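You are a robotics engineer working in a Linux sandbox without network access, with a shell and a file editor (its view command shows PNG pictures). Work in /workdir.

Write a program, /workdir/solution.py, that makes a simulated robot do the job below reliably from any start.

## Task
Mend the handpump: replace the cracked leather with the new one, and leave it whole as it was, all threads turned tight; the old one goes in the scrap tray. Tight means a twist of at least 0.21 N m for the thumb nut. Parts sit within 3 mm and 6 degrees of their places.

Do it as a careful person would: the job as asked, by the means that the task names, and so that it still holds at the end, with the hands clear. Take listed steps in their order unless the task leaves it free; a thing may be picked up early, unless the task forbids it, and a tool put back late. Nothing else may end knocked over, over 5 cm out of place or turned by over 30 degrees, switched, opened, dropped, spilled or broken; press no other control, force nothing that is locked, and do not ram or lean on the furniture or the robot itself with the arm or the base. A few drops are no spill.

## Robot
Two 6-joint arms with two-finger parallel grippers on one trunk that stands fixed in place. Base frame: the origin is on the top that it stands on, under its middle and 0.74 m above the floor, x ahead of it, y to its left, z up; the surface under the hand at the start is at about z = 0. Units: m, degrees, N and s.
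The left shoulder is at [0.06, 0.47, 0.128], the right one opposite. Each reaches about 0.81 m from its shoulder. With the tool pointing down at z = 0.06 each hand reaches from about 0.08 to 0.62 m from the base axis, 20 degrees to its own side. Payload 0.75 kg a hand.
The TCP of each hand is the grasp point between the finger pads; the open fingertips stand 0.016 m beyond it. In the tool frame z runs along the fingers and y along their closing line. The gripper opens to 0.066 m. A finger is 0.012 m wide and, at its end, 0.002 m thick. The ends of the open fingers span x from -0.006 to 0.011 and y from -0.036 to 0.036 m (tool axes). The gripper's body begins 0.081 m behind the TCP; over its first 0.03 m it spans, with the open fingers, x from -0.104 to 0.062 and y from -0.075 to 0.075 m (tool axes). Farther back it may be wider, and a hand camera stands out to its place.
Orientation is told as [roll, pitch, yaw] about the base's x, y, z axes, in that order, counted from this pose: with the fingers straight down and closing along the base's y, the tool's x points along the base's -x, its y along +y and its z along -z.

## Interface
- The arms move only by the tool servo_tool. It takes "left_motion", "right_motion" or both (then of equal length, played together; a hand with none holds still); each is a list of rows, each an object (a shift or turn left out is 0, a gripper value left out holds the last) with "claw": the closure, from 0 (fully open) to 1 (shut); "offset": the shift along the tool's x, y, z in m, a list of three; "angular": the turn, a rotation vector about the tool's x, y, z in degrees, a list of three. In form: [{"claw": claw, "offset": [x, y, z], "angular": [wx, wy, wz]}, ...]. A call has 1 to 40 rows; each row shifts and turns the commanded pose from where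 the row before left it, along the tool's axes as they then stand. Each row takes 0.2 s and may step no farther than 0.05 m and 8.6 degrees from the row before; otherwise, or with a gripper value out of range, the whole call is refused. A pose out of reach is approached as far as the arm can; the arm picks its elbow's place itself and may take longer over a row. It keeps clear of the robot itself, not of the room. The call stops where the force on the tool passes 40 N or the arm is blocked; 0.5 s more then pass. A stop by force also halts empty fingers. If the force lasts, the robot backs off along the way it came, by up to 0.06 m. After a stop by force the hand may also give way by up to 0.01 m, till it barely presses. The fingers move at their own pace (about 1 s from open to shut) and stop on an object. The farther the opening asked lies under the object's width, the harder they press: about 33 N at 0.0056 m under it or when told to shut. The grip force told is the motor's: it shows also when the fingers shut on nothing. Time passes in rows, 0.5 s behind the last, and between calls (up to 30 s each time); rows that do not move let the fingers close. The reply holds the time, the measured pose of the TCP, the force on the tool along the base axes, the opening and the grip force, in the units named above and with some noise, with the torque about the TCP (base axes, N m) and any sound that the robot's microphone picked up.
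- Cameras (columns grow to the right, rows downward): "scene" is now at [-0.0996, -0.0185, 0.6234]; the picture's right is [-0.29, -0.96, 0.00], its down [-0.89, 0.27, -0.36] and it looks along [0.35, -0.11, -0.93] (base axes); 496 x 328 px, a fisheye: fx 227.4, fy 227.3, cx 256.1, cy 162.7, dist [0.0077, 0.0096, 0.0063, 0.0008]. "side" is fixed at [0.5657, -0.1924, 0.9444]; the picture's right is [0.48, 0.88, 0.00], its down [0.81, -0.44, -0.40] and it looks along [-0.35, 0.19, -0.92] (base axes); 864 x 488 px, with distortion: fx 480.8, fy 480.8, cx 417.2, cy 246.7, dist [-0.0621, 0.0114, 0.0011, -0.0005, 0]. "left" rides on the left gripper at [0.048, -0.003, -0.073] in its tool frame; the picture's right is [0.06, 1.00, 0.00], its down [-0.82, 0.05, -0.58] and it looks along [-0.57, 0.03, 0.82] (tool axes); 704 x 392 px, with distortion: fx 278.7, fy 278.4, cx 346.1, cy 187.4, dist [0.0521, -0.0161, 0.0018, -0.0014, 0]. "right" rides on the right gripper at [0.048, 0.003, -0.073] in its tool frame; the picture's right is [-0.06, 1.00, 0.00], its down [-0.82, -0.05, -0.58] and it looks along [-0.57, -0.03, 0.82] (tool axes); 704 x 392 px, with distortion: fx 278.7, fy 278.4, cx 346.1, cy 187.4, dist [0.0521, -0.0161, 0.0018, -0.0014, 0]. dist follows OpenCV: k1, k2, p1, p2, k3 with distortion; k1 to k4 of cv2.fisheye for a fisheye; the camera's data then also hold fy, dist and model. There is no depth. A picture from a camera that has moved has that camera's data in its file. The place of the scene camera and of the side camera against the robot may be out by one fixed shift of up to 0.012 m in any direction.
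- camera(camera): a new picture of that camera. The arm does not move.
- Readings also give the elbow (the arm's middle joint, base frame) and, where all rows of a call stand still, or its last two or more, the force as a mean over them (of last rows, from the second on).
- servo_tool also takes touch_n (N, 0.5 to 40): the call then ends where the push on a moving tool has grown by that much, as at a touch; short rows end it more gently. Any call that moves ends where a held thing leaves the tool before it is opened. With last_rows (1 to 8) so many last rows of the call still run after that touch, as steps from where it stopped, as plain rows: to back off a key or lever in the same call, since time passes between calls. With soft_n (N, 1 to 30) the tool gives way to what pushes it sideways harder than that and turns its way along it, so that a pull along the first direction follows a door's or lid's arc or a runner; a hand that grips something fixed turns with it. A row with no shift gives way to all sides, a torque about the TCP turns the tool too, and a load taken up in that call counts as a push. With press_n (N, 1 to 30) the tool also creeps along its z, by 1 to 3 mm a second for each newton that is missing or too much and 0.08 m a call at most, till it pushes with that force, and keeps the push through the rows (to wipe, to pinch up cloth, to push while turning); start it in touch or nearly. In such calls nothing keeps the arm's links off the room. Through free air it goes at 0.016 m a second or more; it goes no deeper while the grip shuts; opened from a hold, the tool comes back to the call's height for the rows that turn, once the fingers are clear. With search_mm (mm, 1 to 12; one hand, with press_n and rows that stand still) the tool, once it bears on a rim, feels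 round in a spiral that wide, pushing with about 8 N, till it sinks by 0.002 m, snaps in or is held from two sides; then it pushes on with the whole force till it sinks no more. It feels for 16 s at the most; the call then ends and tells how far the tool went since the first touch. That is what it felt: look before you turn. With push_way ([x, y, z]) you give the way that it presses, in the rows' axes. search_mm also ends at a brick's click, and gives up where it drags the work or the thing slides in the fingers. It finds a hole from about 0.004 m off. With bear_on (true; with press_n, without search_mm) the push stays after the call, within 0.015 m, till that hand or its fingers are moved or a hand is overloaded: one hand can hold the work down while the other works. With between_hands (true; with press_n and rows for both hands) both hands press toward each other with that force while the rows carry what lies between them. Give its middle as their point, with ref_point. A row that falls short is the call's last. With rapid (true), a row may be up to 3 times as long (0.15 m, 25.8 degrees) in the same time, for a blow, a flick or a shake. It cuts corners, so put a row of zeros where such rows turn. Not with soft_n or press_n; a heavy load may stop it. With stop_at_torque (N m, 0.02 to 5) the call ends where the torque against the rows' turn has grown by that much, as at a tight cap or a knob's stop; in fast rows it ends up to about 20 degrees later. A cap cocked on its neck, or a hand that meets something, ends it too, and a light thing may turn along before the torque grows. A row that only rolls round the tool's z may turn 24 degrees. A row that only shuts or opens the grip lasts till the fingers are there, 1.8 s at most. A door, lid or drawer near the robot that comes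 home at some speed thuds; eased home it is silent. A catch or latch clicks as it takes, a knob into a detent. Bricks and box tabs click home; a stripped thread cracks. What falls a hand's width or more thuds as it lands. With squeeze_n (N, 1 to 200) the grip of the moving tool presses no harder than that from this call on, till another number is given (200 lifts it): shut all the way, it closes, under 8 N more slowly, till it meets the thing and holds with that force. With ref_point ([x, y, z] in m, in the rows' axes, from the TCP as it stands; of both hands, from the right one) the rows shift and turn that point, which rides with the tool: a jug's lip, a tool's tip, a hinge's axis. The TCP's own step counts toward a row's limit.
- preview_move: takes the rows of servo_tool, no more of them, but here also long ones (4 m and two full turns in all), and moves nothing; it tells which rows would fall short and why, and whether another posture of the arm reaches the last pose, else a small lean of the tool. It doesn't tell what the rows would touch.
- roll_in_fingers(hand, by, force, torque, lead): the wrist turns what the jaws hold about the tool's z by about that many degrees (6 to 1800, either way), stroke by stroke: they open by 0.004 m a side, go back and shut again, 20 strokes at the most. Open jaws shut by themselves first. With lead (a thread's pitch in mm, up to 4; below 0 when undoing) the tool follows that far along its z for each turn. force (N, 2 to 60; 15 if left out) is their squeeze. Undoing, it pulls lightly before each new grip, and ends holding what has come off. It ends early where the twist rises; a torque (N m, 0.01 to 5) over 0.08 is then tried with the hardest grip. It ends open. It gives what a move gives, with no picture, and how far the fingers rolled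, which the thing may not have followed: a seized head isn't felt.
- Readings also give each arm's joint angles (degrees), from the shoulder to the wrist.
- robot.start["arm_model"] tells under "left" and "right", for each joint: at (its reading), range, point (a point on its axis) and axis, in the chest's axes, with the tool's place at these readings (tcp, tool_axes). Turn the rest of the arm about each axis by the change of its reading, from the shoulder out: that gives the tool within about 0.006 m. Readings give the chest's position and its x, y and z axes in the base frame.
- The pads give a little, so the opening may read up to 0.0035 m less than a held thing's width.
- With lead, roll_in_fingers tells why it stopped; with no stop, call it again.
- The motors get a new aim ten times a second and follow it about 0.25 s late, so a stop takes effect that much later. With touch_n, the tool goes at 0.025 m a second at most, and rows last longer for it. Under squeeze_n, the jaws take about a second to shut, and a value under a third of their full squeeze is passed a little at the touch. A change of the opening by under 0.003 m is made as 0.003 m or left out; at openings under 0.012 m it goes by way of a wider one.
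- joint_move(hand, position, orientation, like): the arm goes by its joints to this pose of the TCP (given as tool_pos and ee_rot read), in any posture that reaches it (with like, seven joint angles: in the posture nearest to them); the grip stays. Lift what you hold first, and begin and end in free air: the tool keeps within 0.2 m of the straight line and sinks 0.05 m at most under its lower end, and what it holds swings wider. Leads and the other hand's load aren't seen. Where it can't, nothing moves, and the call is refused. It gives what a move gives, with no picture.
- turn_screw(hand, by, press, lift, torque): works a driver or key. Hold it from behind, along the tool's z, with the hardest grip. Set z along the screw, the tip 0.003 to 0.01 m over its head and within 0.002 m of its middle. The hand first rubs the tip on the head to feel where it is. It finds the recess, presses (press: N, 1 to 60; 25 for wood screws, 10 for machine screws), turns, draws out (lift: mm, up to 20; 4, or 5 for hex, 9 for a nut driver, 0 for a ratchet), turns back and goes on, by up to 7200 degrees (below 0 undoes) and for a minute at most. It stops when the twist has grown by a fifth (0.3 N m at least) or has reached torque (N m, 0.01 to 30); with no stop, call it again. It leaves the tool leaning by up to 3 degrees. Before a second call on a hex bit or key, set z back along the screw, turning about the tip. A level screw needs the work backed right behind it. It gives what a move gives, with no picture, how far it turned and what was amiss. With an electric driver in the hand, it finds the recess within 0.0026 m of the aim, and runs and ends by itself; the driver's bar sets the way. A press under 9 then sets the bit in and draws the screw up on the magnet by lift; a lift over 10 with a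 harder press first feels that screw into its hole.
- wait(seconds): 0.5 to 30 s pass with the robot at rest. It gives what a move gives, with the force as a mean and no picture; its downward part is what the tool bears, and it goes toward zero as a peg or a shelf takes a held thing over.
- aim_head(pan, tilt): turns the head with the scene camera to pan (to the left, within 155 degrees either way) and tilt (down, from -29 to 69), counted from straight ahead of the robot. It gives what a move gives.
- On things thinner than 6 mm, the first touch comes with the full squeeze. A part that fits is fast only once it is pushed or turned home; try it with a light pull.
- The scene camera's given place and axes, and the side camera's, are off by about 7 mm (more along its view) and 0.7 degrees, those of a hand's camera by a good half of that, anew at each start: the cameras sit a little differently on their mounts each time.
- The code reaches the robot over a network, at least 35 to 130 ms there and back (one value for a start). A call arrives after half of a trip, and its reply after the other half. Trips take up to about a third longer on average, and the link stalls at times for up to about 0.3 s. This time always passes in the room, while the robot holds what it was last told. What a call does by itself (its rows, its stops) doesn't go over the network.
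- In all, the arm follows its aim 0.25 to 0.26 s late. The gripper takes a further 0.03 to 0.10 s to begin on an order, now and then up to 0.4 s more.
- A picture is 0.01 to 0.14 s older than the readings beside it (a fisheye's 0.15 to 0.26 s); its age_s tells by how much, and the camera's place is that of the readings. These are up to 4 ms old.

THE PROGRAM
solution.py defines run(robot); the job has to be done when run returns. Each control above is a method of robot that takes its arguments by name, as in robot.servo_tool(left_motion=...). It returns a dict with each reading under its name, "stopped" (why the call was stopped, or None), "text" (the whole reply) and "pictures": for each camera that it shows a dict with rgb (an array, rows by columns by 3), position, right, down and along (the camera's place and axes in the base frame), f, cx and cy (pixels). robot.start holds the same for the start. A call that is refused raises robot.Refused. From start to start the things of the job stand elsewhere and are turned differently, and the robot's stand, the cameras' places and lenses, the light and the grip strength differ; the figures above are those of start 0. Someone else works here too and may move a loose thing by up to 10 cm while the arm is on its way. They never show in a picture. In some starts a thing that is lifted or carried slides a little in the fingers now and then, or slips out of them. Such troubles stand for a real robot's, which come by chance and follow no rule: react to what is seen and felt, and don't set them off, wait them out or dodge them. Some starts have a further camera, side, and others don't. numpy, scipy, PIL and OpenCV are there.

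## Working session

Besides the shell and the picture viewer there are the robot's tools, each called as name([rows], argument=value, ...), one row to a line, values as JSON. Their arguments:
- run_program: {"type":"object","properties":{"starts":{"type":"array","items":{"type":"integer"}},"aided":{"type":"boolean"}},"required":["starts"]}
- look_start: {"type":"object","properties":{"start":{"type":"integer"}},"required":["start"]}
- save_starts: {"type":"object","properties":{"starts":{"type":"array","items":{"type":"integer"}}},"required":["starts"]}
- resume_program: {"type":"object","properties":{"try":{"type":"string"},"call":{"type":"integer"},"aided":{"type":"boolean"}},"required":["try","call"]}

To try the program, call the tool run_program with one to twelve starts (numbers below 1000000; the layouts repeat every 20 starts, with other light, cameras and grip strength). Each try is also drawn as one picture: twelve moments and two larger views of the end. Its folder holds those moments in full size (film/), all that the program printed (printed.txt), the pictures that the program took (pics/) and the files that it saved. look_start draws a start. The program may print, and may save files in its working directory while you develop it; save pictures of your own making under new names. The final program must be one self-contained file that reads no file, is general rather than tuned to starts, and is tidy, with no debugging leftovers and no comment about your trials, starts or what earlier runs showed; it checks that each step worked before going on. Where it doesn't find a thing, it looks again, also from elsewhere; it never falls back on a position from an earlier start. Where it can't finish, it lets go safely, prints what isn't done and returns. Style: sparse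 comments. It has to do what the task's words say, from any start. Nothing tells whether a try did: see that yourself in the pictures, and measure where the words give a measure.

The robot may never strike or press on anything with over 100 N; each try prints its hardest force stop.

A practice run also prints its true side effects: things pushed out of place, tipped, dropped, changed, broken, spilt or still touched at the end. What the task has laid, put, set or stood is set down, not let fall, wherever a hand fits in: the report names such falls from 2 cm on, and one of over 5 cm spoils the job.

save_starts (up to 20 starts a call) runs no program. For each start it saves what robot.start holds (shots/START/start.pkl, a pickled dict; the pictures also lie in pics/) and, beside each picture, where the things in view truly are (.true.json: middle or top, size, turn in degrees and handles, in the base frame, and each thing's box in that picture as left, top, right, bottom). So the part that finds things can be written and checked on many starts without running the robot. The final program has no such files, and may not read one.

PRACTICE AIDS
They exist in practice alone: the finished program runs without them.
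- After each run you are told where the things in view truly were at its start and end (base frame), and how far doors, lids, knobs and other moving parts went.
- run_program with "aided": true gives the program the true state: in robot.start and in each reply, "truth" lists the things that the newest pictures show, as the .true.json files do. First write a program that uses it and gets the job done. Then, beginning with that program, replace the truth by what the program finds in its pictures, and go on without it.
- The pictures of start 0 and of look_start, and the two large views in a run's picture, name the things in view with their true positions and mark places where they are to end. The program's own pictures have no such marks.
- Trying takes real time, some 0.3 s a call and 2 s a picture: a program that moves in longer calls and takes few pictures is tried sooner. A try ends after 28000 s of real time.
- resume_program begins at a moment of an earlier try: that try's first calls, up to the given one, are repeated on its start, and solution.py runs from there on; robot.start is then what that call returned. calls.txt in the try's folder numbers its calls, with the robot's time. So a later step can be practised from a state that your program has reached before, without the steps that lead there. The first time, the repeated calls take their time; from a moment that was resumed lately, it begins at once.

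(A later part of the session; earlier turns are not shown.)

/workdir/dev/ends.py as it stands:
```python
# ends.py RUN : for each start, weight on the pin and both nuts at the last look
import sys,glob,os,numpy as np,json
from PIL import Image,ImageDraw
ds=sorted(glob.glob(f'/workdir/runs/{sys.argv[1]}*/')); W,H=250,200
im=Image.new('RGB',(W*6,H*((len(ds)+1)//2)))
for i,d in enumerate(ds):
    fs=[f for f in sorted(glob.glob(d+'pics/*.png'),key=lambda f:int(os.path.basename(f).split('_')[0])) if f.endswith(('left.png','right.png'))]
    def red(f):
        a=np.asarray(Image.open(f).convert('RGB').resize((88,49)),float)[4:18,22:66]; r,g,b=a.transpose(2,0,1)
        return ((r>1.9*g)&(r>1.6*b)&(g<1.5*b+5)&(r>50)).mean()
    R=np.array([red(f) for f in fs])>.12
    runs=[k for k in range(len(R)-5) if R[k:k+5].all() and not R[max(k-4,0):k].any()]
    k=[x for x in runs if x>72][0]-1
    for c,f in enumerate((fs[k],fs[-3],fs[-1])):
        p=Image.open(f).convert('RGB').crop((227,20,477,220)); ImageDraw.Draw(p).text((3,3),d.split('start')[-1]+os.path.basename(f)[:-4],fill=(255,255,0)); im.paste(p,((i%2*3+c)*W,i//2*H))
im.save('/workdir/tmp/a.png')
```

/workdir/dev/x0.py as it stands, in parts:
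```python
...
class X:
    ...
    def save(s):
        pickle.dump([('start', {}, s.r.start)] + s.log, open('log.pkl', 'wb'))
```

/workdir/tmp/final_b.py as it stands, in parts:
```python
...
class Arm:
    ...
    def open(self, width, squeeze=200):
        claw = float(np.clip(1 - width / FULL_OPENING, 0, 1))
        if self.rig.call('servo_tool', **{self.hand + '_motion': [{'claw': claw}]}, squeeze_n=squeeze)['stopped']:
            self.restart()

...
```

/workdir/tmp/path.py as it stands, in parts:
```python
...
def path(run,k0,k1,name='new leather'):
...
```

run_program(starts=[413,420,441,462,483,504,525,546,567,588,609,630])

```text
start 413: the program ran to its end; ended at 1976 s after 1158 calls; force stops 0; side effects: none; picture: runs/050_start413/film.png
truly, at the start (base frame, m): new leather middle [0.3, -0.222, 0.023], turned -108.0 degrees; pump barrel middle [0.304, 0.0, 0.09], turned -90.0 degrees; thumb nut middle [0.325, 0.064, 0.15], turned -90.0 degrees; thumb nut middle [0.325, -0.064, 0.15], turned -90.0 degrees; lift pump scrap top [0.327, -0.378, 0.004], turned -111.0 degrees; pump plunger middle [0.325, 0.0, 0.117], slid to -0.0 (shut 0.0, open 0.04); peg board middle [0.3, -0.222, 0.012], turned -108.0 degrees; handpump leaflet middle [0.526, -0.296, 0.133], turned -91.0 degrees; scrap tray middle [0.327, -0.378, 0.013], turned -111.0 degrees; enamel mug middle [0.619, 0.557, 0.043], turned 110.0 degrees
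truly, at the end (base frame, m): new leather middle [0.326, 0.0, 0.045], turned -15.0 degrees; pump barrel middle [0.304, 0.0, 0.09], turned -90.0 degrees; thumb nut middle [0.325, 0.064, 0.15], turned -64.0 degrees; thumb nut middle [0.325, -0.064, 0.15], turned 25.0 degrees; cracked leather middle [0.326, -0.381, 0.007], turned -165.0 degrees; lift pump scrap top [0.326, -0.383, 0.004], turned -111.0 degrees; scrap tray middle [0.326, -0.383, 0.013], turned -111.0 degrees; peg board middle [0.3, -0.221, 0.012], turned -108.0 degrees; handpump leaflet middle [0.526, -0.296, 0.133], turned -91.0 degrees
truly, parts that move: pump plunger slides from 0 (shut) to 40 (open) mm: -0 at the start, -0 to 1.4 on the way, -0 at the end
Trying again: the weight is not seen where it should be
The thumb nuts are tight at 0.38 and 0.33 N m.
The pump is mended.

start 420: the program ran to its end; ended at 2364 s after 1498 calls; force stops 0; side effects: none; picture: runs/050_start420/film.png
truly, at the start (base frame, m): new leather middle [0.441, -0.169, 0.023], turned -101.0 degrees; pump barrel middle [0.354, 0.05, 0.09], turned -90.0 degrees; thumb nut middle [0.375, 0.114, 0.15], turned -90.0 degrees; thumb nut middle [0.375, -0.014, 0.15], turned -90.0 degrees; lift pump scrap top [0.31, -0.283, 0.004], turned -85.0 degrees; pump plunger middle [0.375, 0.05, 0.117], slid to -0.0 (shut 0.0, open 0.04); scrap tray middle [0.31, -0.283, 0.013], turned -85.0 degrees; peg board middle [0.441, -0.169, 0.012], turned -101.0 degrees; handpump leaflet middle [0.622, -0.105, 0.133], turned -94.0 degrees
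truly, at the end (base frame, m): new leather middle [0.376, 0.049, 0.045], turned -80.0 degrees; pump barrel middle [0.354, 0.051, 0.09], turned -90.0 degrees; thumb nut middle [0.375, 0.114, 0.15], turned 45.0 degrees; thumb nut middle [0.375, -0.014, 0.15], turned -125.0 degrees; cracked leather middle [0.312, -0.286, 0.007], turned 15.0 degrees; lift pump scrap top [0.309, -0.287, 0.004], turned -85.0 degrees; scrap tray middle [0.309, -0.287, 0.013], turned -85.0 degrees; pump plunger middle [0.375, 0.051, 0.117], slid to -0.0 (shut 0.0, open 0.04)
truly, parts that move: pump plunger slides from 0 (shut) to 40 (open) mm: -0 at the start, -0 to 1.5 on the way, -0 at the end
Trying again: the right arm does not reach far enough
Trying again: the right hand cannot bring the new leather there
The thumb nuts are tight at 0.34 and 0.32 N m.
The pump is mended.

start 441: the program ran to its end; ended at 1785 s after 1080 calls; force stops 0; side effects: none; picture: runs/050_start441/film.png
truly, at the start (base frame, m): new leather middle [0.278, -0.088, 0.023], turned -93.0 degrees; pump barrel middle [0.254, 0.1, 0.09], turned -90.0 degrees; thumb nut middle [0.275, 0.164, 0.15], turned -90.0 degrees; thumb nut middle [0.275, 0.036, 0.15], turned -90.0 degrees; lift pump scrap top [0.145, -0.215, 0.004], turned -68.0 degrees; pump plunger middle [0.275, 0.1, 0.117], slid to -0.0 (shut 0.0, open 0.04); handpump leaflet middle [0.452, -0.259, 0.133], turned -97.0 degrees; peg board middle [0.278, -0.088, 0.012], turned -93.0 degrees; scrap tray middle [0.145, -0.215, 0.013], turned -68.0 degrees
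truly, at the end (base frame, m): new leather middle [0.276, 0.099, 0.045], turned 75.0 degrees; pump barrel middle [0.253, 0.101, 0.09], turned -90.0 degrees; thumb nut middle [0.275, 0.164, 0.15], turned -73.0 degrees; thumb nut middle [0.275, 0.036, 0.15], turned -116.0 degrees; cracked leather middle [0.147, -0.219, 0.007], turned -134.0 degrees; lift pump scrap top [0.147, -0.219, 0.004], turned -68.0 degrees; handpump leaflet middle [0.452, -0.259, 0.133], turned -97.0 degrees; pump plunger middle [0.274, 0.101, 0.117], slid to -0.0 (shut 0.0, open 0.04); scrap tray middle [0.147, -0.219, 0.013], turned -68.0 degrees
truly, parts that move: pump plunger slides from 0 (shut) to 40 (open) mm: -0 at the start, -0 to 2 on the way, -0 at the end
Trying again: the right thumb nut slipped out of the fingers
The thumb nuts are tight at 0.32 and 0.31 N m.
The pump is mended.

start 462: the program ran to its end; ended at 1833 s after 1123 calls; force stops 0; side effects: none; picture: runs/050_start462/film.png
truly, at the start (base frame, m): new leather middle [0.212, -0.077, 0.023], turned -121.0 degrees; pump barrel middle [0.204, 0.1, 0.09], turned -90.0 degrees; thumb nut middle [0.225, 0.164, 0.15], turned -90.0 degrees; thumb nut middle [0.225, 0.036, 0.15], turned -90.0 degrees; lift pump scrap top [0.222, -0.252, 0.004], turned -96.0 degrees; pump plunger middle [0.225, 0.1, 0.117], slid to -0.0 (shut 0.0, open 0.04); handpump leaflet middle [0.44, -0.199, 0.133], turned -104.0 degrees; scrap tray middle [0.222, -0.252, 0.013], turned -96.0 degrees; peg board middle [0.212, -0.077, 0.012], turned -121.0 degrees
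truly, at the end (base frame, m): new leather middle [0.224, 0.1, 0.045], turned 30.0 degrees; pump barrel middle [0.203, 0.1, 0.09], turned -90.0 degrees; thumb nut middle [0.225, 0.164, 0.15], turned -145.0 degrees; thumb nut middle [0.225, 0.036, 0.15], turned 62.0 degrees; cracked leather middle [0.221, -0.258, 0.007], turned 23.0 degrees; lift pump scrap top [0.222, -0.256, 0.004], turned -96.0 degrees; scrap tray middle [0.222, -0.256, 0.013], turned -96.0 degrees; pump plunger middle [0.225, 0.1, 0.117], slid to -0.0 (shut 0.0, open 0.04); handpump leaflet middle [0.44, -0.199, 0.133], turned -104.0 degrees
truly, parts that move: pump plunger slides from 0 (shut) to 40 (open) mm: -0 at the start, -0 to 1 on the way, -0 at the end
The thumb nuts are tight at 0.32 and 0.32 N m.
The pump is mended.

start 483: the program ran to its end; ended at 1782 s after 1101 calls; force stops 0; side effects: none; picture: runs/050_start483/film.png
truly, at the start (base frame, m): new leather middle [0.253, -0.145, 0.023], turned -70.0 degrees; pump barrel middle [0.254, 0.1, 0.09], turned -90.0 degrees; thumb nut middle [0.275, 0.164, 0.15], turned -90.0 degrees; thumb nut middle [0.275, 0.036, 0.15], turned -90.0 degrees; lift pump scrap top [0.128, -0.118, 0.004], turned -74.0 degrees; pump plunger middle [0.275, 0.1, 0.117], slid to -0.0 (shut 0.0, open 0.04)
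truly, at the end (base frame, m): new leather middle [0.275, 0.1, 0.045], turned -1.0 degrees; pump barrel middle [0.253, 0.1, 0.09], turned -90.0 degrees; thumb nut middle [0.275, 0.164, 0.15], turned 161.0 degrees; thumb nut middle [0.275, 0.036, 0.15], turned -65.0 degrees; cracked leather middle [0.131, -0.124, 0.007], turned -105.0 degrees; lift pump scrap top [0.129, -0.118, 0.004], turned -74.0 degrees; pump plunger middle [0.274, 0.1, 0.117], slid to -0.0 (shut 0.0, open 0.04); peg board middle [0.253, -0.145, 0.012], turned -70.0 degrees
truly, parts that move: pump plunger slides from 0 (shut) to 40 (open) mm: -0 at the start, -0 to 1 on the way, -0 at the end
Trying again: the cracked leather has turned in the fingers
Trying again: the barrel is not seen where it should be
The thumb nuts are tight at 0.35 and 0.33 N m.
The pump is mended.

start 504: the program ran to its end; ended at 1931 s after 1134 calls; force stops 0; side effects: none; picture: runs/050_start504/film.png
truly, at the start (base frame, m): new leather middle [0.307, -0.149, 0.023], turned -91.0 degrees; pump barrel middle [0.254, 0.05, 0.09], turned -90.0 degrees; thumb nut middle [0.275, 0.114, 0.15], turned -90.0 degrees; thumb nut middle [0.275, -0.014, 0.15], turned -90.0 degrees; lift pump scrap top [0.234, -0.282, 0.004], turned -83.0 degrees; pump plunger middle [0.275, 0.05, 0.117], slid to -0.0 (shut 0.0, open 0.04); peg board middle [0.307, -0.149, 0.012], turned -91.0 degrees; handpump leaflet middle [0.486, -0.3, 0.133], turned -80.0 degrees; scrap tray middle [0.234, -0.282, 0.013], turned -83.0 degrees
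truly, at the end (base frame, m): new leather middle [0.275, 0.051, 0.045], turned 135.0 degrees; pump barrel middle [0.254, 0.05, 0.09], turned -90.0 degrees; thumb nut middle [0.275, 0.114, 0.15], turned -44.0 degrees; thumb nut middle [0.275, -0.014, 0.15], turned 17.0 degrees; cracked leather middle [0.235, -0.28, 0.007], turned 30.0 degrees; lift pump scrap top [0.234, -0.277, 0.004], turned -83.0 degrees; scrap tray middle [0.234, -0.277, 0.013], turned -83.0 degrees; handpump leaflet middle [0.486, -0.3, 0.133], turned -80.0 degrees; peg board middle [0.307, -0.149, 0.012], turned -91.0 degrees; pump plunger middle [0.276, 0.05, 0.117], slid to -0.0 (shut 0.0, open 0.04)
truly, parts that move: pump plunger slides from 0 (shut) to 40 (open) mm: -0 at the start, -0 to 1.1 on the way, -0 at the end
Trying again: the barrel is not seen where it should be
The thumb nuts are tight at 0.32 and 0.32 N m.
The pump is mended.

start 525: the program ran to its end; ended at 2011 s after 1180 calls; force stops 0; side effects: none; picture: runs/050_start525/film.png
truly, at the start (base frame, m): new leather middle [0.229, -0.095, 0.023], turned -107.0 degrees; pump barrel middle [0.204, 0.1, 0.09], turned -90.0 degrees; thumb nut middle [0.225, 0.164, 0.15], turned -90.0 degrees; thumb nut middle [0.225, 0.036, 0.15], turned -90.0 degrees; lift pump scrap top [0.115, -0.245, 0.004], turned -96.0 degrees; pump plunger middle [0.225, 0.1, 0.117], slid to -0.0 (shut 0.0, open 0.04); handpump leaflet middle [0.455, -0.056, 0.133], turned -108.0 degrees; peg board middle [0.229, -0.095, 0.012], turned -107.0 degrees; scrap tray middle [0.115, -0.245, 0.013], turned -96.0 degrees
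truly, at the end (base frame, m): new leather middle [0.226, 0.099, 0.045], turned -105.0 degrees; pump barrel middle [0.204, 0.101, 0.09], turned -90.0 degrees; thumb nut middle [0.225, 0.164, 0.15], turned -168.0 degrees; thumb nut middle [0.225, 0.036, 0.15], turned 26.0 degrees; cracked leather middle [0.118, -0.245, 0.007], turned -149.0 degrees; lift pump scrap top [0.115, -0.24, 0.004], turned -96.0 degrees; pump plunger middle [0.225, 0.101, 0.117], slid to -0.0 (shut 0.0, open 0.04); scrap tray middle [0.115, -0.24, 0.013], turned -96.0 degrees
truly, parts that move: pump plunger slides from 0 (shut) to 40 (open) mm: -0 at the start, -0 to 2.2 on the way, -0 at the end
Trying again: the cracked leather has turned in the fingers
Trying again: the weight is not seen where it should be
Trying again: the left arm was stopped (out of reach)
The thumb nuts are tight at 0.32 and 0.32 N m.
The pump is mended.

start 546: the program ran to its end; ended at 2159 s after 1292 calls; force stops 0; side effects: none; picture: runs/050_start546/film.png
truly, at the start (base frame, m): new leather middle [0.419, -0.126, 0.023], turned -76.0 degrees; pump barrel middle [0.354, 0.05, 0.09], turned -90.0 degrees; thumb nut middle [0.375, 0.114, 0.15], turned -90.0 degrees; thumb nut middle [0.375, -0.014, 0.15], turned -90.0 degrees; lift pump scrap top [0.317, -0.278, 0.004], turned -102.0 degrees; pump plunger middle [0.375, 0.05, 0.117], slid to -0.0 (shut 0.0, open 0.04); peg board middle [0.419, -0.126, 0.012], turned -76.0 degrees; scrap tray middle [0.317, -0.278, 0.013], turned -102.0 degrees; handpump leaflet middle [0.637, -0.142, 0.133], turned -82.0 degrees
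truly, at the end (base frame, m): new leather middle [0.376, 0.049, 0.045], turned 105.0 degrees; pump barrel middle [0.354, 0.05, 0.09], turned -90.0 degrees; thumb nut middle [0.375, 0.114, 0.15], turned -57.0 degrees; thumb nut middle [0.375, -0.014, 0.15], turned 166.0 degrees; cracked leather middle [0.317, -0.277, 0.007], turned -165.0 degrees; lift pump scrap top [0.317, -0.278, 0.004], turned -102.0 degrees; scrap tray middle [0.317, -0.278, 0.013], turned -102.0 degrees; pump plunger middle [0.376, 0.05, 0.117], slid to -0.0 (shut 0.0, open 0.04)
truly, parts that move: pump plunger slides from 0 (shut) to 40 (open) mm: -0 at the start, -0 to 1.4 on the way, -0 at the end
Trying again: the right arm does not reach far enough
Trying again: the right hand cannot bring the new leather there
The thumb nuts are tight at 0.34 and 0.32 N m.
The pump is mended.

start 567: the program ran to its end; ended at 1861 s after 1083 calls; force stops 0; side effects: none; picture: runs/050_start567/film.png
truly, at the start (base frame, m): new leather middle [0.197, -0.085, 0.023], turned -51.0 degrees; pump barrel middle [0.254, 0.1, 0.09], turned -90.0 degrees; thumb nut middle [0.275, 0.164, 0.15], turned -90.0 degrees; thumb nut middle [0.275, 0.036, 0.15], turned -90.0 degrees; lift pump scrap top [0.26, -0.241, 0.004], turned -69.0 degrees; pump plunger middle [0.275, 0.1, 0.117], slid to -0.0 (shut 0.0, open 0.04); scrap tray middle [0.26, -0.241, 0.013], turned -69.0 degrees; handpump leaflet middle [0.515, -0.185, 0.133], turned -105.0 degrees; peg board middle [0.197, -0.085, 0.012], turned -51.0 degrees
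truly, at the end (base frame, m): new leather middle [0.275, 0.099, 0.045], turned -30.0 degrees; pump barrel middle [0.253, 0.099, 0.09], turned -90.0 degrees; thumb nut middle [0.275, 0.164, 0.15], turned -104.0 degrees; thumb nut middle [0.275, 0.036, 0.15], turned 46.0 degrees; cracked leather middle [0.261, -0.241, 0.007], turned 105.0 degrees; lift pump scrap top [0.26, -0.241, 0.004], turned -69.0 degrees; scrap tray middle [0.26, -0.241, 0.013], turned -69.0 degrees; pump plunger middle [0.275, 0.099, 0.117], slid to -0.0 (shut 0.0, open 0.04); handpump leaflet middle [0.515, -0.185, 0.133], turned -105.0 degrees
truly, parts that move: pump plunger slides from 0 (shut) to 40 (open) mm: -0 at the start, -0 to 1.7 on the way, -0 at the end
The thumb nuts are tight at 0.34 and 0.33 N m.
The pump is mended.

start 588: the program ran to its end; ended at 1721 s after 1068 calls; force stops 0; side effects: none; picture: runs/050_start588/film.png
truly, at the start (base frame, m): new leather middle [0.285, -0.072, 0.023], turned -115.0 degrees; pump barrel middle [0.254, 0.1, 0.09], turned -90.0 degrees; thumb nut middle [0.275, 0.164, 0.15], turned -90.0 degrees; thumb nut middle [0.275, 0.036, 0.15], turned -90.0 degrees; lift pump scrap top [0.302, -0.259, 0.004], turned -87.0 degrees; pump plunger middle [0.275, 0.1, 0.117], slid to -0.0 (shut 0.0, open 0.04); peg board middle [0.285, -0.072, 0.012], turned -115.0 degrees; scrap tray middle [0.302, -0.259, 0.013], turned -87.0 degrees; handpump leaflet middle [0.501, -0.259, 0.133], turned -86.0 degrees
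truly, at the end (base frame, m): new leather middle [0.275, 0.099, 0.045], turned -105.0 degrees; pump barrel middle [0.254, 0.101, 0.09], turned -90.0 degrees; thumb nut middle [0.275, 0.164, 0.15], turned 173.0 degrees; thumb nut middle [0.275, 0.036, 0.15], turned -87.0 degrees; cracked leather middle [0.301, -0.255, 0.007], turned -149.0 degrees; lift pump scrap top [0.302, -0.254, 0.004], turned -87.0 degrees; scrap tray middle [0.302, -0.254, 0.013], turned -87.0 degrees; pump plunger middle [0.276, 0.101, 0.117], slid to -0.0 (shut 0.0, open 0.04); handpump leaflet middle [0.501, -0.259, 0.133], turned -86.0 degrees
truly, parts that move: pump plunger slides from 0 (shut) to 40 (open) mm: -0 at the start, -0 to 1.3 on the way, -0 at the end
The thumb nuts are tight at 0.37 and 0.35 N m.
The pump is mended.

start 609: the program ran to its end; ended at 1845 s after 1056 calls; force stops 0; side effects: none; picture: runs/050_start609/film.png
truly, at the start (base frame, m): new leather middle [0.246, -0.068, 0.023], turned -68.0 degrees; pump barrel middle [0.154, 0.1, 0.09], turned -90.0 degrees; thumb nut middle [0.175, 0.164, 0.15], turned -90.0 degrees; thumb nut middle [0.175, 0.036, 0.15], turned -90.0 degrees; lift pump scrap top [0.214, -0.237, 0.004], turned -125.0 degrees; pump plunger middle [0.175, 0.1, 0.117], slid to -0.0 (shut 0.0, open 0.04); handpump leaflet middle [0.409, -0.058, 0.133], turned -92.0 degrees; scrap tray middle [0.214, -0.237, 0.013], turned -125.0 degrees; peg board middle [0.246, -0.068, 0.012], turned -68.0 degrees
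truly, at the end (base frame, m): new leather middle [0.175, 0.1, 0.045], turned -46.0 degrees; pump barrel middle [0.154, 0.101, 0.09], turned -90.0 degrees; thumb nut middle [0.175, 0.164, 0.15], turned 40.0 degrees; thumb nut middle [0.175, 0.036, 0.15], turned 64.0 degrees; cracked leather middle [0.217, -0.236, 0.007], turned 1.0 degrees; lift pump scrap top [0.217, -0.233, 0.004], turned -125.0 degrees; scrap tray middle [0.217, -0.233, 0.013], turned -125.0 degrees; pump plunger middle [0.175, 0.101, 0.117], slid to -0.0 (shut 0.0, open 0.04); enamel mug middle [0.469, 0.657, 0.043], turned 110.0 degrees
truly, parts that move: pump plunger slides from 0 (shut) to 40 (open) mm: -0 at the start, -0 to 1.1 on the way, -0 at the end
The thumb nuts are tight at 0.37 and 0.33 N m.
The pump is mended.

start 630: the program ran to its end; ended at 1984 s after 1235 calls; force stops 0; side effects: none; picture: runs/050_start630/film.png
truly, at the start (base frame, m): new leather middle [0.308, -0.123, 0.023], turned -61.0 degrees; pump barrel middle [0.304, 0.05, 0.09], turned -90.0 degrees; thumb nut middle [0.325, 0.114, 0.15], turned -90.0 degrees; thumb nut middle [0.325, -0.014, 0.15], turned -90.0 degrees; lift pump scrap top [0.368, -0.272, 0.004], turned -102.0 degrees; pump plunger middle [0.325, 0.05, 0.117], slid to -0.0 (shut 0.0, open 0.04); peg board middle [0.308, -0.123, 0.012], turned -61.0 degrees; scrap tray middle [0.368, -0.272, 0.013], turned -102.0 degrees; handpump leaflet middle [0.575, -0.299, 0.133], turned -96.0 degrees
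truly, at the end (base frame, m): new leather middle [0.325, 0.05, 0.045], turned 180.0 degrees; pump barrel middle [0.304, 0.05, 0.09], turned -90.0 degrees; thumb nut middle [0.325, 0.114, 0.15], turned -39.0 degrees; thumb nut middle [0.325, -0.014, 0.15], turned 94.0 degrees; cracked leather middle [0.368, -0.273, 0.007], turned -164.0 degrees; lift pump scrap top [0.368, -0.273, 0.004], turned -102.0 degrees; scrap tray middle [0.368, -0.273, 0.013], turned -102.0 degrees; pump plunger middle [0.325, 0.05, 0.117], slid to 0.0 (shut 0.0, open 0.04); handpump leaflet middle [0.575, -0.299, 0.133], turned -96.0 degrees; peg board middle [0.308, -0.123, 0.012], turned -61.0 degrees
truly, parts that move: pump plunger slides from 0 (shut) to 40 (open) mm: -0 at the start, -0 to 1.4 on the way, 0 at the end
The thumb nuts are tight at 0.38 and 0.32 N m.
The pump is mended.
```

```bash
cd /workdir; python3 dev/ends.py 050
```

```text
(no output)
```

View /workdir/tmp/a.png

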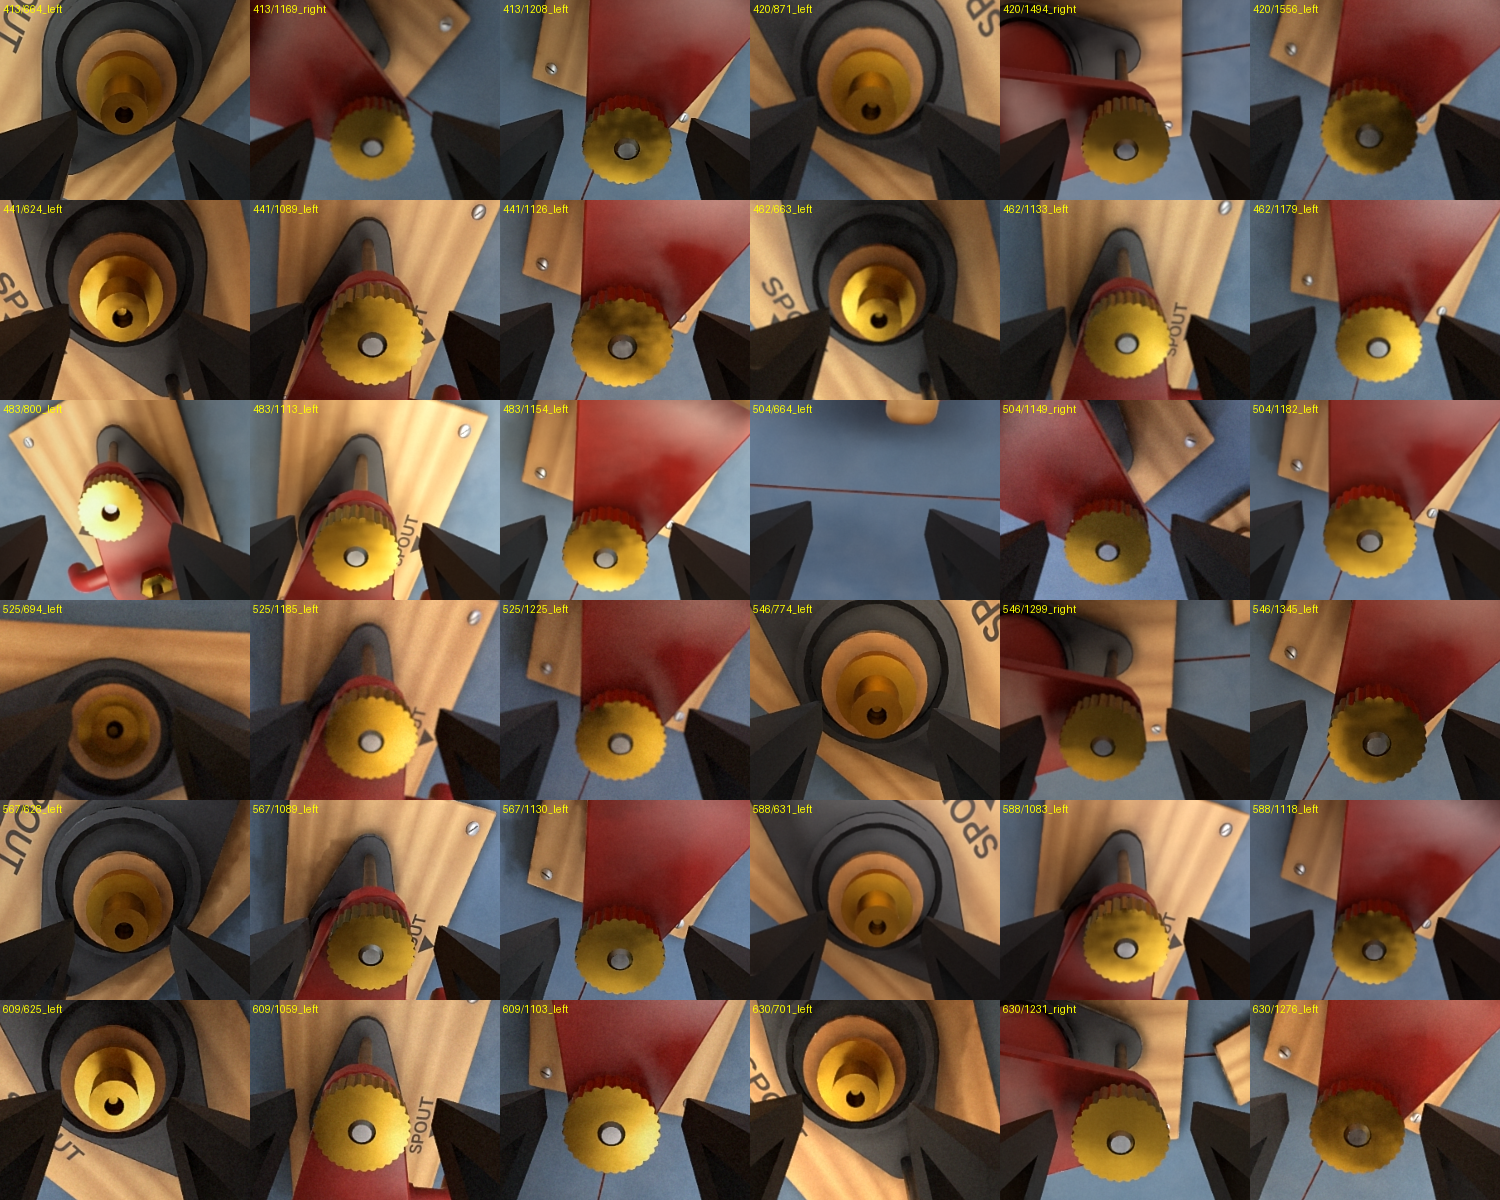

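```bash
cd /workdir; python3 - <<'E'
import glob,os
from PIL import Image,ImageDraw
im=Image.new('RGB',(1500,3*125))
for r,(s,last) in enumerate(((483,700),(504,670),(525,700))):
    fs=[f for f in sorted(glob.glob(f'runs/050_start{s}/pics/*.png'),key=lambda f:int(os.path.basename(f).split('_')[0])) if int(os.path.basename(f).split('_')[0])<last][-12:]
    for c,f in enumerate(fs):
        p=Image.open(f).convert('RGB').crop((232,10,472,250)).resize((125,125)); ImageDraw.Draw(p).text((2,2),f'{s}/'+os.path.basename(f)[:3],fill=(255,255,0)); im.paste(p,(c*125,r*125))
im.save('tmp/a.png')
E
```

```text
(no output)
```

View /workdir/tmp/a.png

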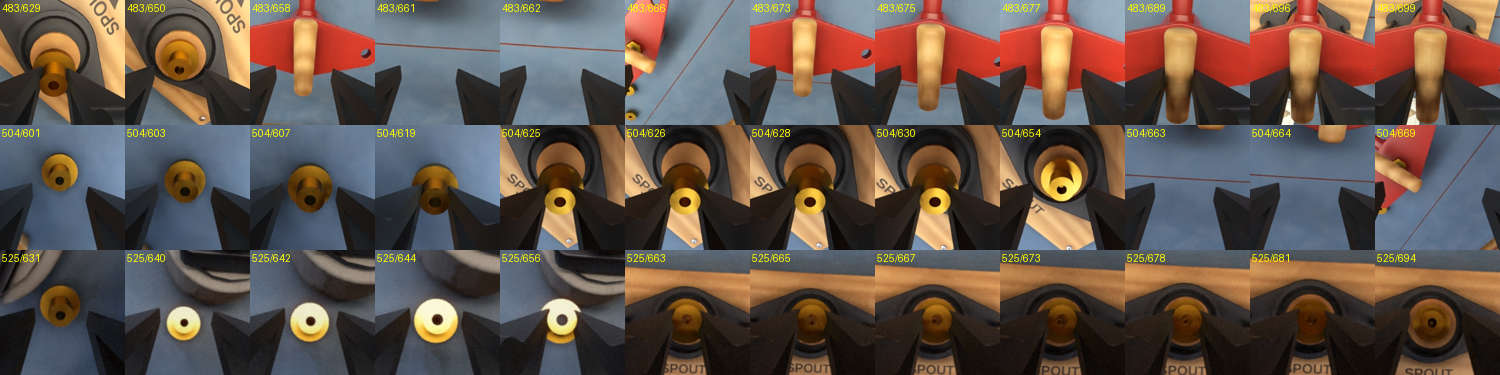

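```bash
cd /workdir; md5sum solution.py tmp/final_b.py; wc -l solution.py; ls; ls dev; df -h /workdir | tail -1
```

```text
555a481e2645dae062adc011165de30d  solution.py
555a481e2645dae062adc011165de30d  tmp/final_b.py
1985 solution.py
__pycache__
dev
pics
runs
shots
solution.py
src
src_bak3
src_bak4
src_bak5
src_bak6
src_bak7
src_bak8
start0
tmp
a_old.py
b1.py
b2.py
ba0.py
c1.py
c10.py
c11.py
c12.py
c13.py
c14.py
c15.py
c16.py
c2.py
c3.py
c4.py
c5.py
c6.py
c7.py
c8.py
c9.py
calib.py
common.py
dbg.py
draw.py
drop.py
e1.py
e10.py
e2.py
e3.py
e4.py
e5.py
e6.py
e7.py
e8.py
e9.py
ed.py
ends.py
ev.sh
fake.py
h1.py
h2.py
h3.py
kin.py
lib.py
mk.sh
mont.py
nh.py
p.py
pics.py
plot.py
replay.py
res.py
rf.py
sheet.py
sum.py
swing.py
t1.py
t10.py
t11.py
t12.py
t13.py
t2.py
t3.py
t4.py
t5.py
t6.py
t7.py
t8.py
t9.py
tip.py
tr.sh
tw.py
upset.py
vis0.py
x0.py
x1.py
/dev/vda        252G  4.4G   77G   6% /
```

run_program(starts=[651,672,694,715,736,757,778,799])

```text
start 651: the program ran to its end; ended at 1724 s after 1011 calls; force stops 0; side effects: none; picture: runs/051_start651/film.png
truly, at the start (base frame, m): new leather middle [0.222, -0.113, 0.023], turned -100.0 degrees; pump barrel middle [0.204, 0.1, 0.09], turned -90.0 degrees; thumb nut middle [0.225, 0.164, 0.15], turned -90.0 degrees; thumb nut middle [0.225, 0.036, 0.15], turned -90.0 degrees; lift pump scrap top [0.138, -0.223, 0.004], turned -89.0 degrees; pump plunger middle [0.225, 0.1, 0.117], slid to -0.0 (shut 0.0, open 0.04); handpump leaflet middle [0.437, -0.222, 0.133], turned -73.0 degrees; peg board middle [0.222, -0.113, 0.012], turned -100.0 degrees; scrap tray middle [0.138, -0.223, 0.013], turned -89.0 degrees
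truly, at the end (base frame, m): new leather middle [0.225, 0.1, 0.045], turned 15.0 degrees; pump barrel middle [0.204, 0.101, 0.09], turned -90.0 degrees; thumb nut middle [0.225, 0.164, 0.15], turned -138.0 degrees; thumb nut middle [0.225, 0.036, 0.15], turned -139.0 degrees; cracked leather middle [0.139, -0.219, 0.007], turned 30.0 degrees; lift pump scrap top [0.138, -0.219, 0.004], turned -89.0 degrees; handpump leaflet middle [0.437, -0.222, 0.133], turned -73.0 degrees; pump plunger middle [0.225, 0.101, 0.117], slid to -0.0 (shut 0.0, open 0.04); scrap tray middle [0.138, -0.219, 0.013], turned -89.0 degrees; peg board middle [0.222, -0.113, 0.012], turned -100.0 degrees
truly, parts that move: pump plunger slides from 0 (shut) to 40 (open) mm: -0 at the start, -0 to 1.7 on the way, -0 at the end
The thumb nuts are tight at 0.31 and 0.33 N m.
The pump is mended.

start 672: the program ran to its end; ended at 1928 s after 1112 calls; force stops 1, the hardest at 40 N; side effects: none; picture: runs/051_start672/film.png
truly, at the start (base frame, m): new leather middle [0.303, -0.173, 0.023], turned -83.0 degrees; pump barrel middle [0.254, 0.0, 0.09], turned -90.0 degrees; thumb nut middle [0.275, 0.064, 0.15], turned -90.0 degrees; thumb nut middle [0.275, -0.064, 0.15], turned -90.0 degrees; lift pump scrap top [0.261, -0.32, 0.004], turned -113.0 degrees; pump plunger middle [0.275, 0.0, 0.117], slid to -0.0 (shut 0.0, open 0.04); peg board middle [0.303, -0.173, 0.012], turned -83.0 degrees; scrap tray middle [0.261, -0.32, 0.013], turned -113.0 degrees; handpump leaflet middle [0.507, -0.144, 0.133], turned -98.0 degrees; enamel mug middle [0.569, 0.557, 0.043], turned 110.0 degrees
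truly, at the end (base frame, m): new leather middle [0.275, 0.001, 0.045], turned -15.0 degrees; pump barrel middle [0.253, 0.001, 0.09], turned -90.0 degrees; thumb nut middle [0.275, 0.064, 0.15], turned -106.0 degrees; thumb nut middle [0.275, -0.064, 0.15], turned 26.0 degrees; cracked leather middle [0.258, -0.322, 0.007], turned -1.0 degrees; lift pump scrap top [0.259, -0.324, 0.004], turned -113.0 degrees; scrap tray middle [0.259, -0.324, 0.013], turned -113.0 degrees; peg board middle [0.303, -0.173, 0.012], turned -83.0 degrees; handpump leaflet middle [0.507, -0.144, 0.133], turned -98.0 degrees
truly, parts that move: pump plunger slides from 0 (shut) to 40 (open) mm: -0 at the start, -0 to 1.4 on the way, -0 at the end
Trying again: the weight is not seen where it should be
The thumb nuts are tight at 0.34 and 0.31 N m.
The pump is mended.

start 694: the program ran to its end; ended at 1710 s after 1047 calls; force stops 0; side effects: none; picture: runs/051_start694/film.png
truly, at the start (base frame, m): new leather middle [0.19, -0.1, 0.023], turned -60.0 degrees; pump barrel middle [0.204, 0.1, 0.09], turned -90.0 degrees; thumb nut middle [0.225, 0.164, 0.15], turned -90.0 degrees; thumb nut middle [0.225, 0.036, 0.15], turned -90.0 degrees; lift pump scrap top [0.248, -0.233, 0.004], turned -75.0 degrees; pump plunger middle [0.225, 0.1, 0.117], slid to -0.0 (shut 0.0, open 0.04); handpump leaflet middle [0.46, -0.076, 0.133], turned -97.0 degrees; peg board middle [0.19, -0.1, 0.012], turned -60.0 degrees; scrap tray middle [0.248, -0.233, 0.013], turned -75.0 degrees
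truly, at the end (base frame, m): new leather middle [0.225, 0.099, 0.045], turned -90.0 degrees; pump barrel middle [0.204, 0.101, 0.09], turned -90.0 degrees; thumb nut middle [0.225, 0.164, 0.15], turned -122.0 degrees; thumb nut middle [0.225, 0.036, 0.15], turned -88.0 degrees; cracked leather middle [0.244, -0.23, 0.007], turned 46.0 degrees; lift pump scrap top [0.247, -0.228, 0.004], turned -75.0 degrees; scrap tray middle [0.247, -0.228, 0.013], turned -75.0 degrees; pump plunger middle [0.226, 0.101, 0.117], slid to -0.0 (shut 0.0, open 0.04)
truly, parts that move: pump plunger slides from 0 (shut) to 40 (open) mm: -0 at the start, -0 to 1.7 on the way, -0 at the end
The thumb nuts are tight at 0.35 and 0.32 N m.
The pump is mended.

start 715: the program ran to its end; ended at 1367 s after 638 calls; force stops 0; side effects: none; picture: runs/051_start715/film.png
truly, at the start (base frame, m): new leather middle [0.18, -0.075, 0.023], turned -110.0 degrees; pump barrel middle [0.154, 0.1, 0.09], turned -90.0 degrees; thumb nut middle [0.175, 0.164, 0.15], turned -90.0 degrees; thumb nut middle [0.175, 0.036, 0.15], turned -90.0 degrees; lift pump scrap top [0.172, -0.205, 0.004], turned -172.0 degrees; pump plunger middle [0.175, 0.1, 0.117], slid to -0.0 (shut 0.0, open 0.04); handpump leaflet middle [0.398, -0.128, 0.133], turned -77.0 degrees; peg board middle [0.18, -0.075, 0.012], turned -110.0 degrees; scrap tray middle [0.172, -0.205, 0.013], turned -172.0 degrees
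truly, at the end (base frame, m): new leather middle [0.175, 0.099, 0.045], turned 165.0 degrees; valve weight middle [0.287, 0.187, 0.013], turned 18.0 degrees; pump barrel middle [0.376, 0.446, 0.06], turned -90.0 degrees; thumb nut middle [0.32, 0.205, 0.008], turned 23.0 degrees; thumb nut middle [0.378, 0.285, 0.008], turned -10.0 degrees; cracked leather middle [0.172, -0.206, 0.007], turned 135.0 degrees; lift pump scrap top [0.172, -0.205, 0.004], turned -172.0 degrees; pump plunger middle [0.397, 0.446, 0.087], slid to 0.0003 (shut 0.0, open 0.04); scrap tray middle [0.172, -0.205, 0.013], turned -172.0 degrees; handpump leaflet middle [0.398, -0.128, 0.133], turned -77.0 degrees; enamel mug middle [0.469, 0.657, 0.043], turned 110.0 degrees
truly, parts that move: pump plunger slides from 0 (shut) to 40 (open) mm: -0 at the start, -0 to 0.8 on the way, 0.3 at the end
Trying again: the weight slipped out of the fingers
Trying again: no hand can bring the weight there
Trying again: no hand can bring the weight there
Trying again: no hand can bring the weight there
Trying again: no hand can bring the weight there
Trying again: no hand can bring the weight there
Trying again: no hand can bring the weight there
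Trying again: no hand can bring the weight there
Trying again: no hand can bring the weight there
Trying again: no hand can bring the weight there
Stopped: no hand can bring the weight there. Not done: put the weight back; put the barrel back; screw on the left thumb nut; screw on the right thumb nut; tighten the thumb nuts

start 736: the program ran to its end; ended at 2155 s after 1269 calls; force stops 0; side effects: none; picture: runs/051_start736/film.png
truly, at the start (base frame, m): new leather middle [0.196, -0.078, 0.023], turned -79.0 degrees; pump barrel middle [0.254, 0.1, 0.09], turned -90.0 degrees; thumb nut middle [0.275, 0.164, 0.15], turned -90.0 degrees; thumb nut middle [0.275, 0.036, 0.15], turned -90.0 degrees; lift pump scrap top [0.236, -0.267, 0.004], turned -97.0 degrees; pump plunger middle [0.275, 0.1, 0.117], slid to -0.0 (shut 0.0, open 0.04); peg board middle [0.196, -0.078, 0.012], turned -79.0 degrees; handpump leaflet middle [0.527, -0.217, 0.133], turned -79.0 degrees; scrap tray middle [0.236, -0.267, 0.013], turned -97.0 degrees
truly, at the end (base frame, m): new leather middle [0.274, 0.1, 0.045], turned -72.0 degrees; pump barrel middle [0.254, 0.099, 0.09], turned -90.0 degrees; thumb nut middle [0.275, 0.164, 0.15], turned -113.0 degrees; thumb nut middle [0.275, 0.036, 0.15], turned -163.0 degrees; cracked leather middle [0.232, -0.262, 0.007], turned 31.0 degrees; lift pump scrap top [0.236, -0.262, 0.004], turned -97.0 degrees; scrap tray middle [0.236, -0.262, 0.013], turned -97.0 degrees; pump plunger middle [0.276, 0.099, 0.117], slid to -0.0 (shut 0.0, open 0.04); handpump leaflet middle [0.527, -0.217, 0.133], turned -79.0 degrees
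truly, parts that move: pump plunger slides from 0 (shut) to 40 (open) mm: -0 at the start, -0 to 1.9 on the way, -0 at the end
Trying again: the left thumb nut slipped out of the fingers
The thumb nuts are tight at 0.33 and 0.33 N m.
The pump is mended.

start 757: the program ran to its end; ended at 1841 s after 1096 calls; force stops 0; side effects: none; picture: runs/051_start757/film.png
truly, at the start (base frame, m): new leather middle [0.21, -0.092, 0.023], turned -67.0 degrees; pump barrel middle [0.254, 0.1, 0.09], turned -90.0 degrees; thumb nut middle [0.275, 0.164, 0.15], turned -90.0 degrees; thumb nut middle [0.275, 0.036, 0.15], turned -90.0 degrees; lift pump scrap top [0.27, -0.22, 0.004], turned -103.0 degrees; pump plunger middle [0.275, 0.1, 0.117], slid to -0.0 (shut 0.0, open 0.04); peg board middle [0.21, -0.092, 0.012], turned -67.0 degrees; scrap tray middle [0.27, -0.22, 0.013], turned -103.0 degrees; handpump leaflet middle [0.458, -0.272, 0.133], turned -85.0 degrees
truly, at the end (base frame, m): new leather middle [0.276, 0.099, 0.045], turned -60.0 degrees; pump barrel middle [0.253, 0.101, 0.09], turned -90.0 degrees; thumb nut middle [0.275, 0.164, 0.15], turned -109.0 degrees; thumb nut middle [0.275, 0.036, 0.15], turned 142.0 degrees; cracked leather middle [0.27, -0.219, 0.007], turned 15.0 degrees; lift pump scrap top [0.27, -0.221, 0.004], turned -103.0 degrees; handpump leaflet middle [0.458, -0.272, 0.133], turned -85.0 degrees; scrap tray middle [0.27, -0.221, 0.013], turned -103.0 degrees; pump plunger middle [0.275, 0.101, 0.118], slid to 0.0005 (shut 0.0, open 0.04)
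truly, parts that move: pump plunger slides from 0 (shut) to 40 (open) mm: -0 at the start, -0 to 1.3 on the way, 0.5 at the end
Trying again: the cracked leather has turned in the fingers
The thumb nuts are tight at 0.34 and 0.38 N m.
The pump is mended.

start 778: the program ran to its end; ended at 1980 s after 1130 calls; force stops 0; side effects: none; picture: runs/051_start778/film.png
truly, at the start (base frame, m): new leather middle [0.182, -0.148, 0.023], turned -84.0 degrees; pump barrel middle [0.204, 0.05, 0.09], turned -90.0 degrees; thumb nut middle [0.225, 0.114, 0.15], turned -90.0 degrees; thumb nut middle [0.225, -0.014, 0.15], turned -90.0 degrees; lift pump scrap top [0.256, -0.323, 0.004], turned -94.0 degrees; pump plunger middle [0.225, 0.05, 0.117], slid to -0.0 (shut 0.0, open 0.04); handpump leaflet middle [0.436, -0.113, 0.133], turned -95.0 degrees; peg board middle [0.182, -0.148, 0.012], turned -84.0 degrees; scrap tray middle [0.256, -0.323, 0.013], turned -94.0 degrees; enamel mug middle [0.519, 0.607, 0.043], turned 110.0 degrees
truly, at the end (base frame, m): new leather middle [0.225, 0.05, 0.045], turned 30.0 degrees; pump barrel middle [0.203, 0.05, 0.09], turned -90.0 degrees; thumb nut middle [0.225, 0.114, 0.15], turned -24.0 degrees; thumb nut middle [0.225, -0.014, 0.15], turned -99.0 degrees; cracked leather middle [0.254, -0.323, 0.007], turned -133.0 degrees; lift pump scrap top [0.256, -0.323, 0.004], turned -94.0 degrees; scrap tray middle [0.256, -0.323, 0.013], turned -94.0 degrees; peg board middle [0.182, -0.148, 0.012], turned -84.0 degrees; pump plunger middle [0.225, 0.05, 0.117], slid to -0.0 (shut 0.0, open 0.04); handpump leaflet middle [0.436, -0.113, 0.133], turned -95.0 degrees; enamel mug middle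 [0.519, 0.607, 0.043], turned 110.0 degrees
truly, parts that move: pump plunger slides from 0 (shut) to 40 (open) mm: -0 at the start, -0 to 1.4 on the way, -0 at the end
Trying again: the cracked leather has turned in the fingers
The thumb nuts are tight at 0.36 and 0.32 N m.
The pump is mended.

start 799: the program ran to its end; ended at 2221 s after 1236 calls; force stops 0; side effects: none; picture: runs/051_start799/film.png
truly, at the start (base frame, m): new leather middle [0.219, -0.192, 0.023], turned -84.0 degrees; pump barrel middle [0.254, 0.0, 0.09], turned -90.0 degrees; thumb nut middle [0.275, 0.064, 0.15], turned -90.0 degrees; thumb nut middle [0.275, -0.064, 0.15], turned -90.0 degrees; lift pump scrap top [0.351, -0.188, 0.004], turned -154.0 degrees; pump plunger middle [0.275, 0.0, 0.117], slid to -0.0 (shut 0.0, open 0.04); scrap tray middle [0.351, -0.188, 0.013], turned -154.0 degrees; peg board middle [0.219, -0.192, 0.012], turned -84.0 degrees; handpump leaflet middle [0.55, -0.206, 0.133], turned -86.0 degrees
truly, at the end (base frame, m): new leather middle [0.276, -0.001, 0.045], turned 17.0 degrees; pump barrel middle [0.254, 0.0, 0.09], turned -90.0 degrees; thumb nut middle [0.275, 0.064, 0.15], turned -163.0 degrees; thumb nut middle [0.275, -0.064, 0.15], turned -124.0 degrees; cracked leather middle [0.351, -0.19, 0.007], turned 151.0 degrees; lift pump scrap top [0.351, -0.188, 0.004], turned -154.0 degrees; peg board middle [0.219, -0.193, 0.012], turned -84.0 degrees; scrap tray middle [0.351, -0.188, 0.013], turned -154.0 degrees; handpump leaflet middle [0.55, -0.206, 0.133], turned -86.0 degrees
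truly, parts that move: pump plunger slides from 0 (shut) to 40 (open) mm: -0 at the start, -0 to 1.8 on the way, -0 at the end
The thumb nuts are tight at 0.36 and 0.33 N m.
The pump is mended.
```

```bash
cd /workdir; md5sum solution.py; ls runs/051_start715 runs/051_start715/film; cat runs/051_start715/printed.txt; wc -l src/*.py; ls runs/051_start715/pics | wc -l
```

```text
555a481e2645dae062adc011165de30d  solution.py
runs/051_start715:
calls.txt
film
film.png
pics
printed.txt
solution.py

runs/051_start715/film:
00_0s.png
01_55s.png
02_94s.png
03_155s.png
04_245s.png
05_382s.png
06_529s.png
07_733s.png
08_918s.png
09_1085s.png
10_1203s.png
11_1367s.png
Trying again: the weight slipped out of the fingers
Trying again: no hand can bring the weight there
Trying again: no hand can bring the weight there
Trying again: no hand can bring the weight there
Trying again: no hand can bring the weight there
Trying again: no hand can bring the weight there
Trying again: no hand can bring the weight there
Trying again: no hand can bring the weight there
Trying again: no hand can bring the weight there
Trying again: no hand can bring the weight there
Stopped: no hand can bring the weight there. Not done: put the weight back; put the barrel back; screw on the left thumb nut; screw on the right thumb nut; tighten the thumb nuts
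  102 src/a_base.py
  280 src/b_vis.py
  132 src/b_world.py
  129 src/b_xfind.py
   65 src/c_kin.py
  320 src/d_rig.py
  181 src/e_space.py
  302 src/f_bench.py
  474 src/g_job.py
 1985 total
222
```

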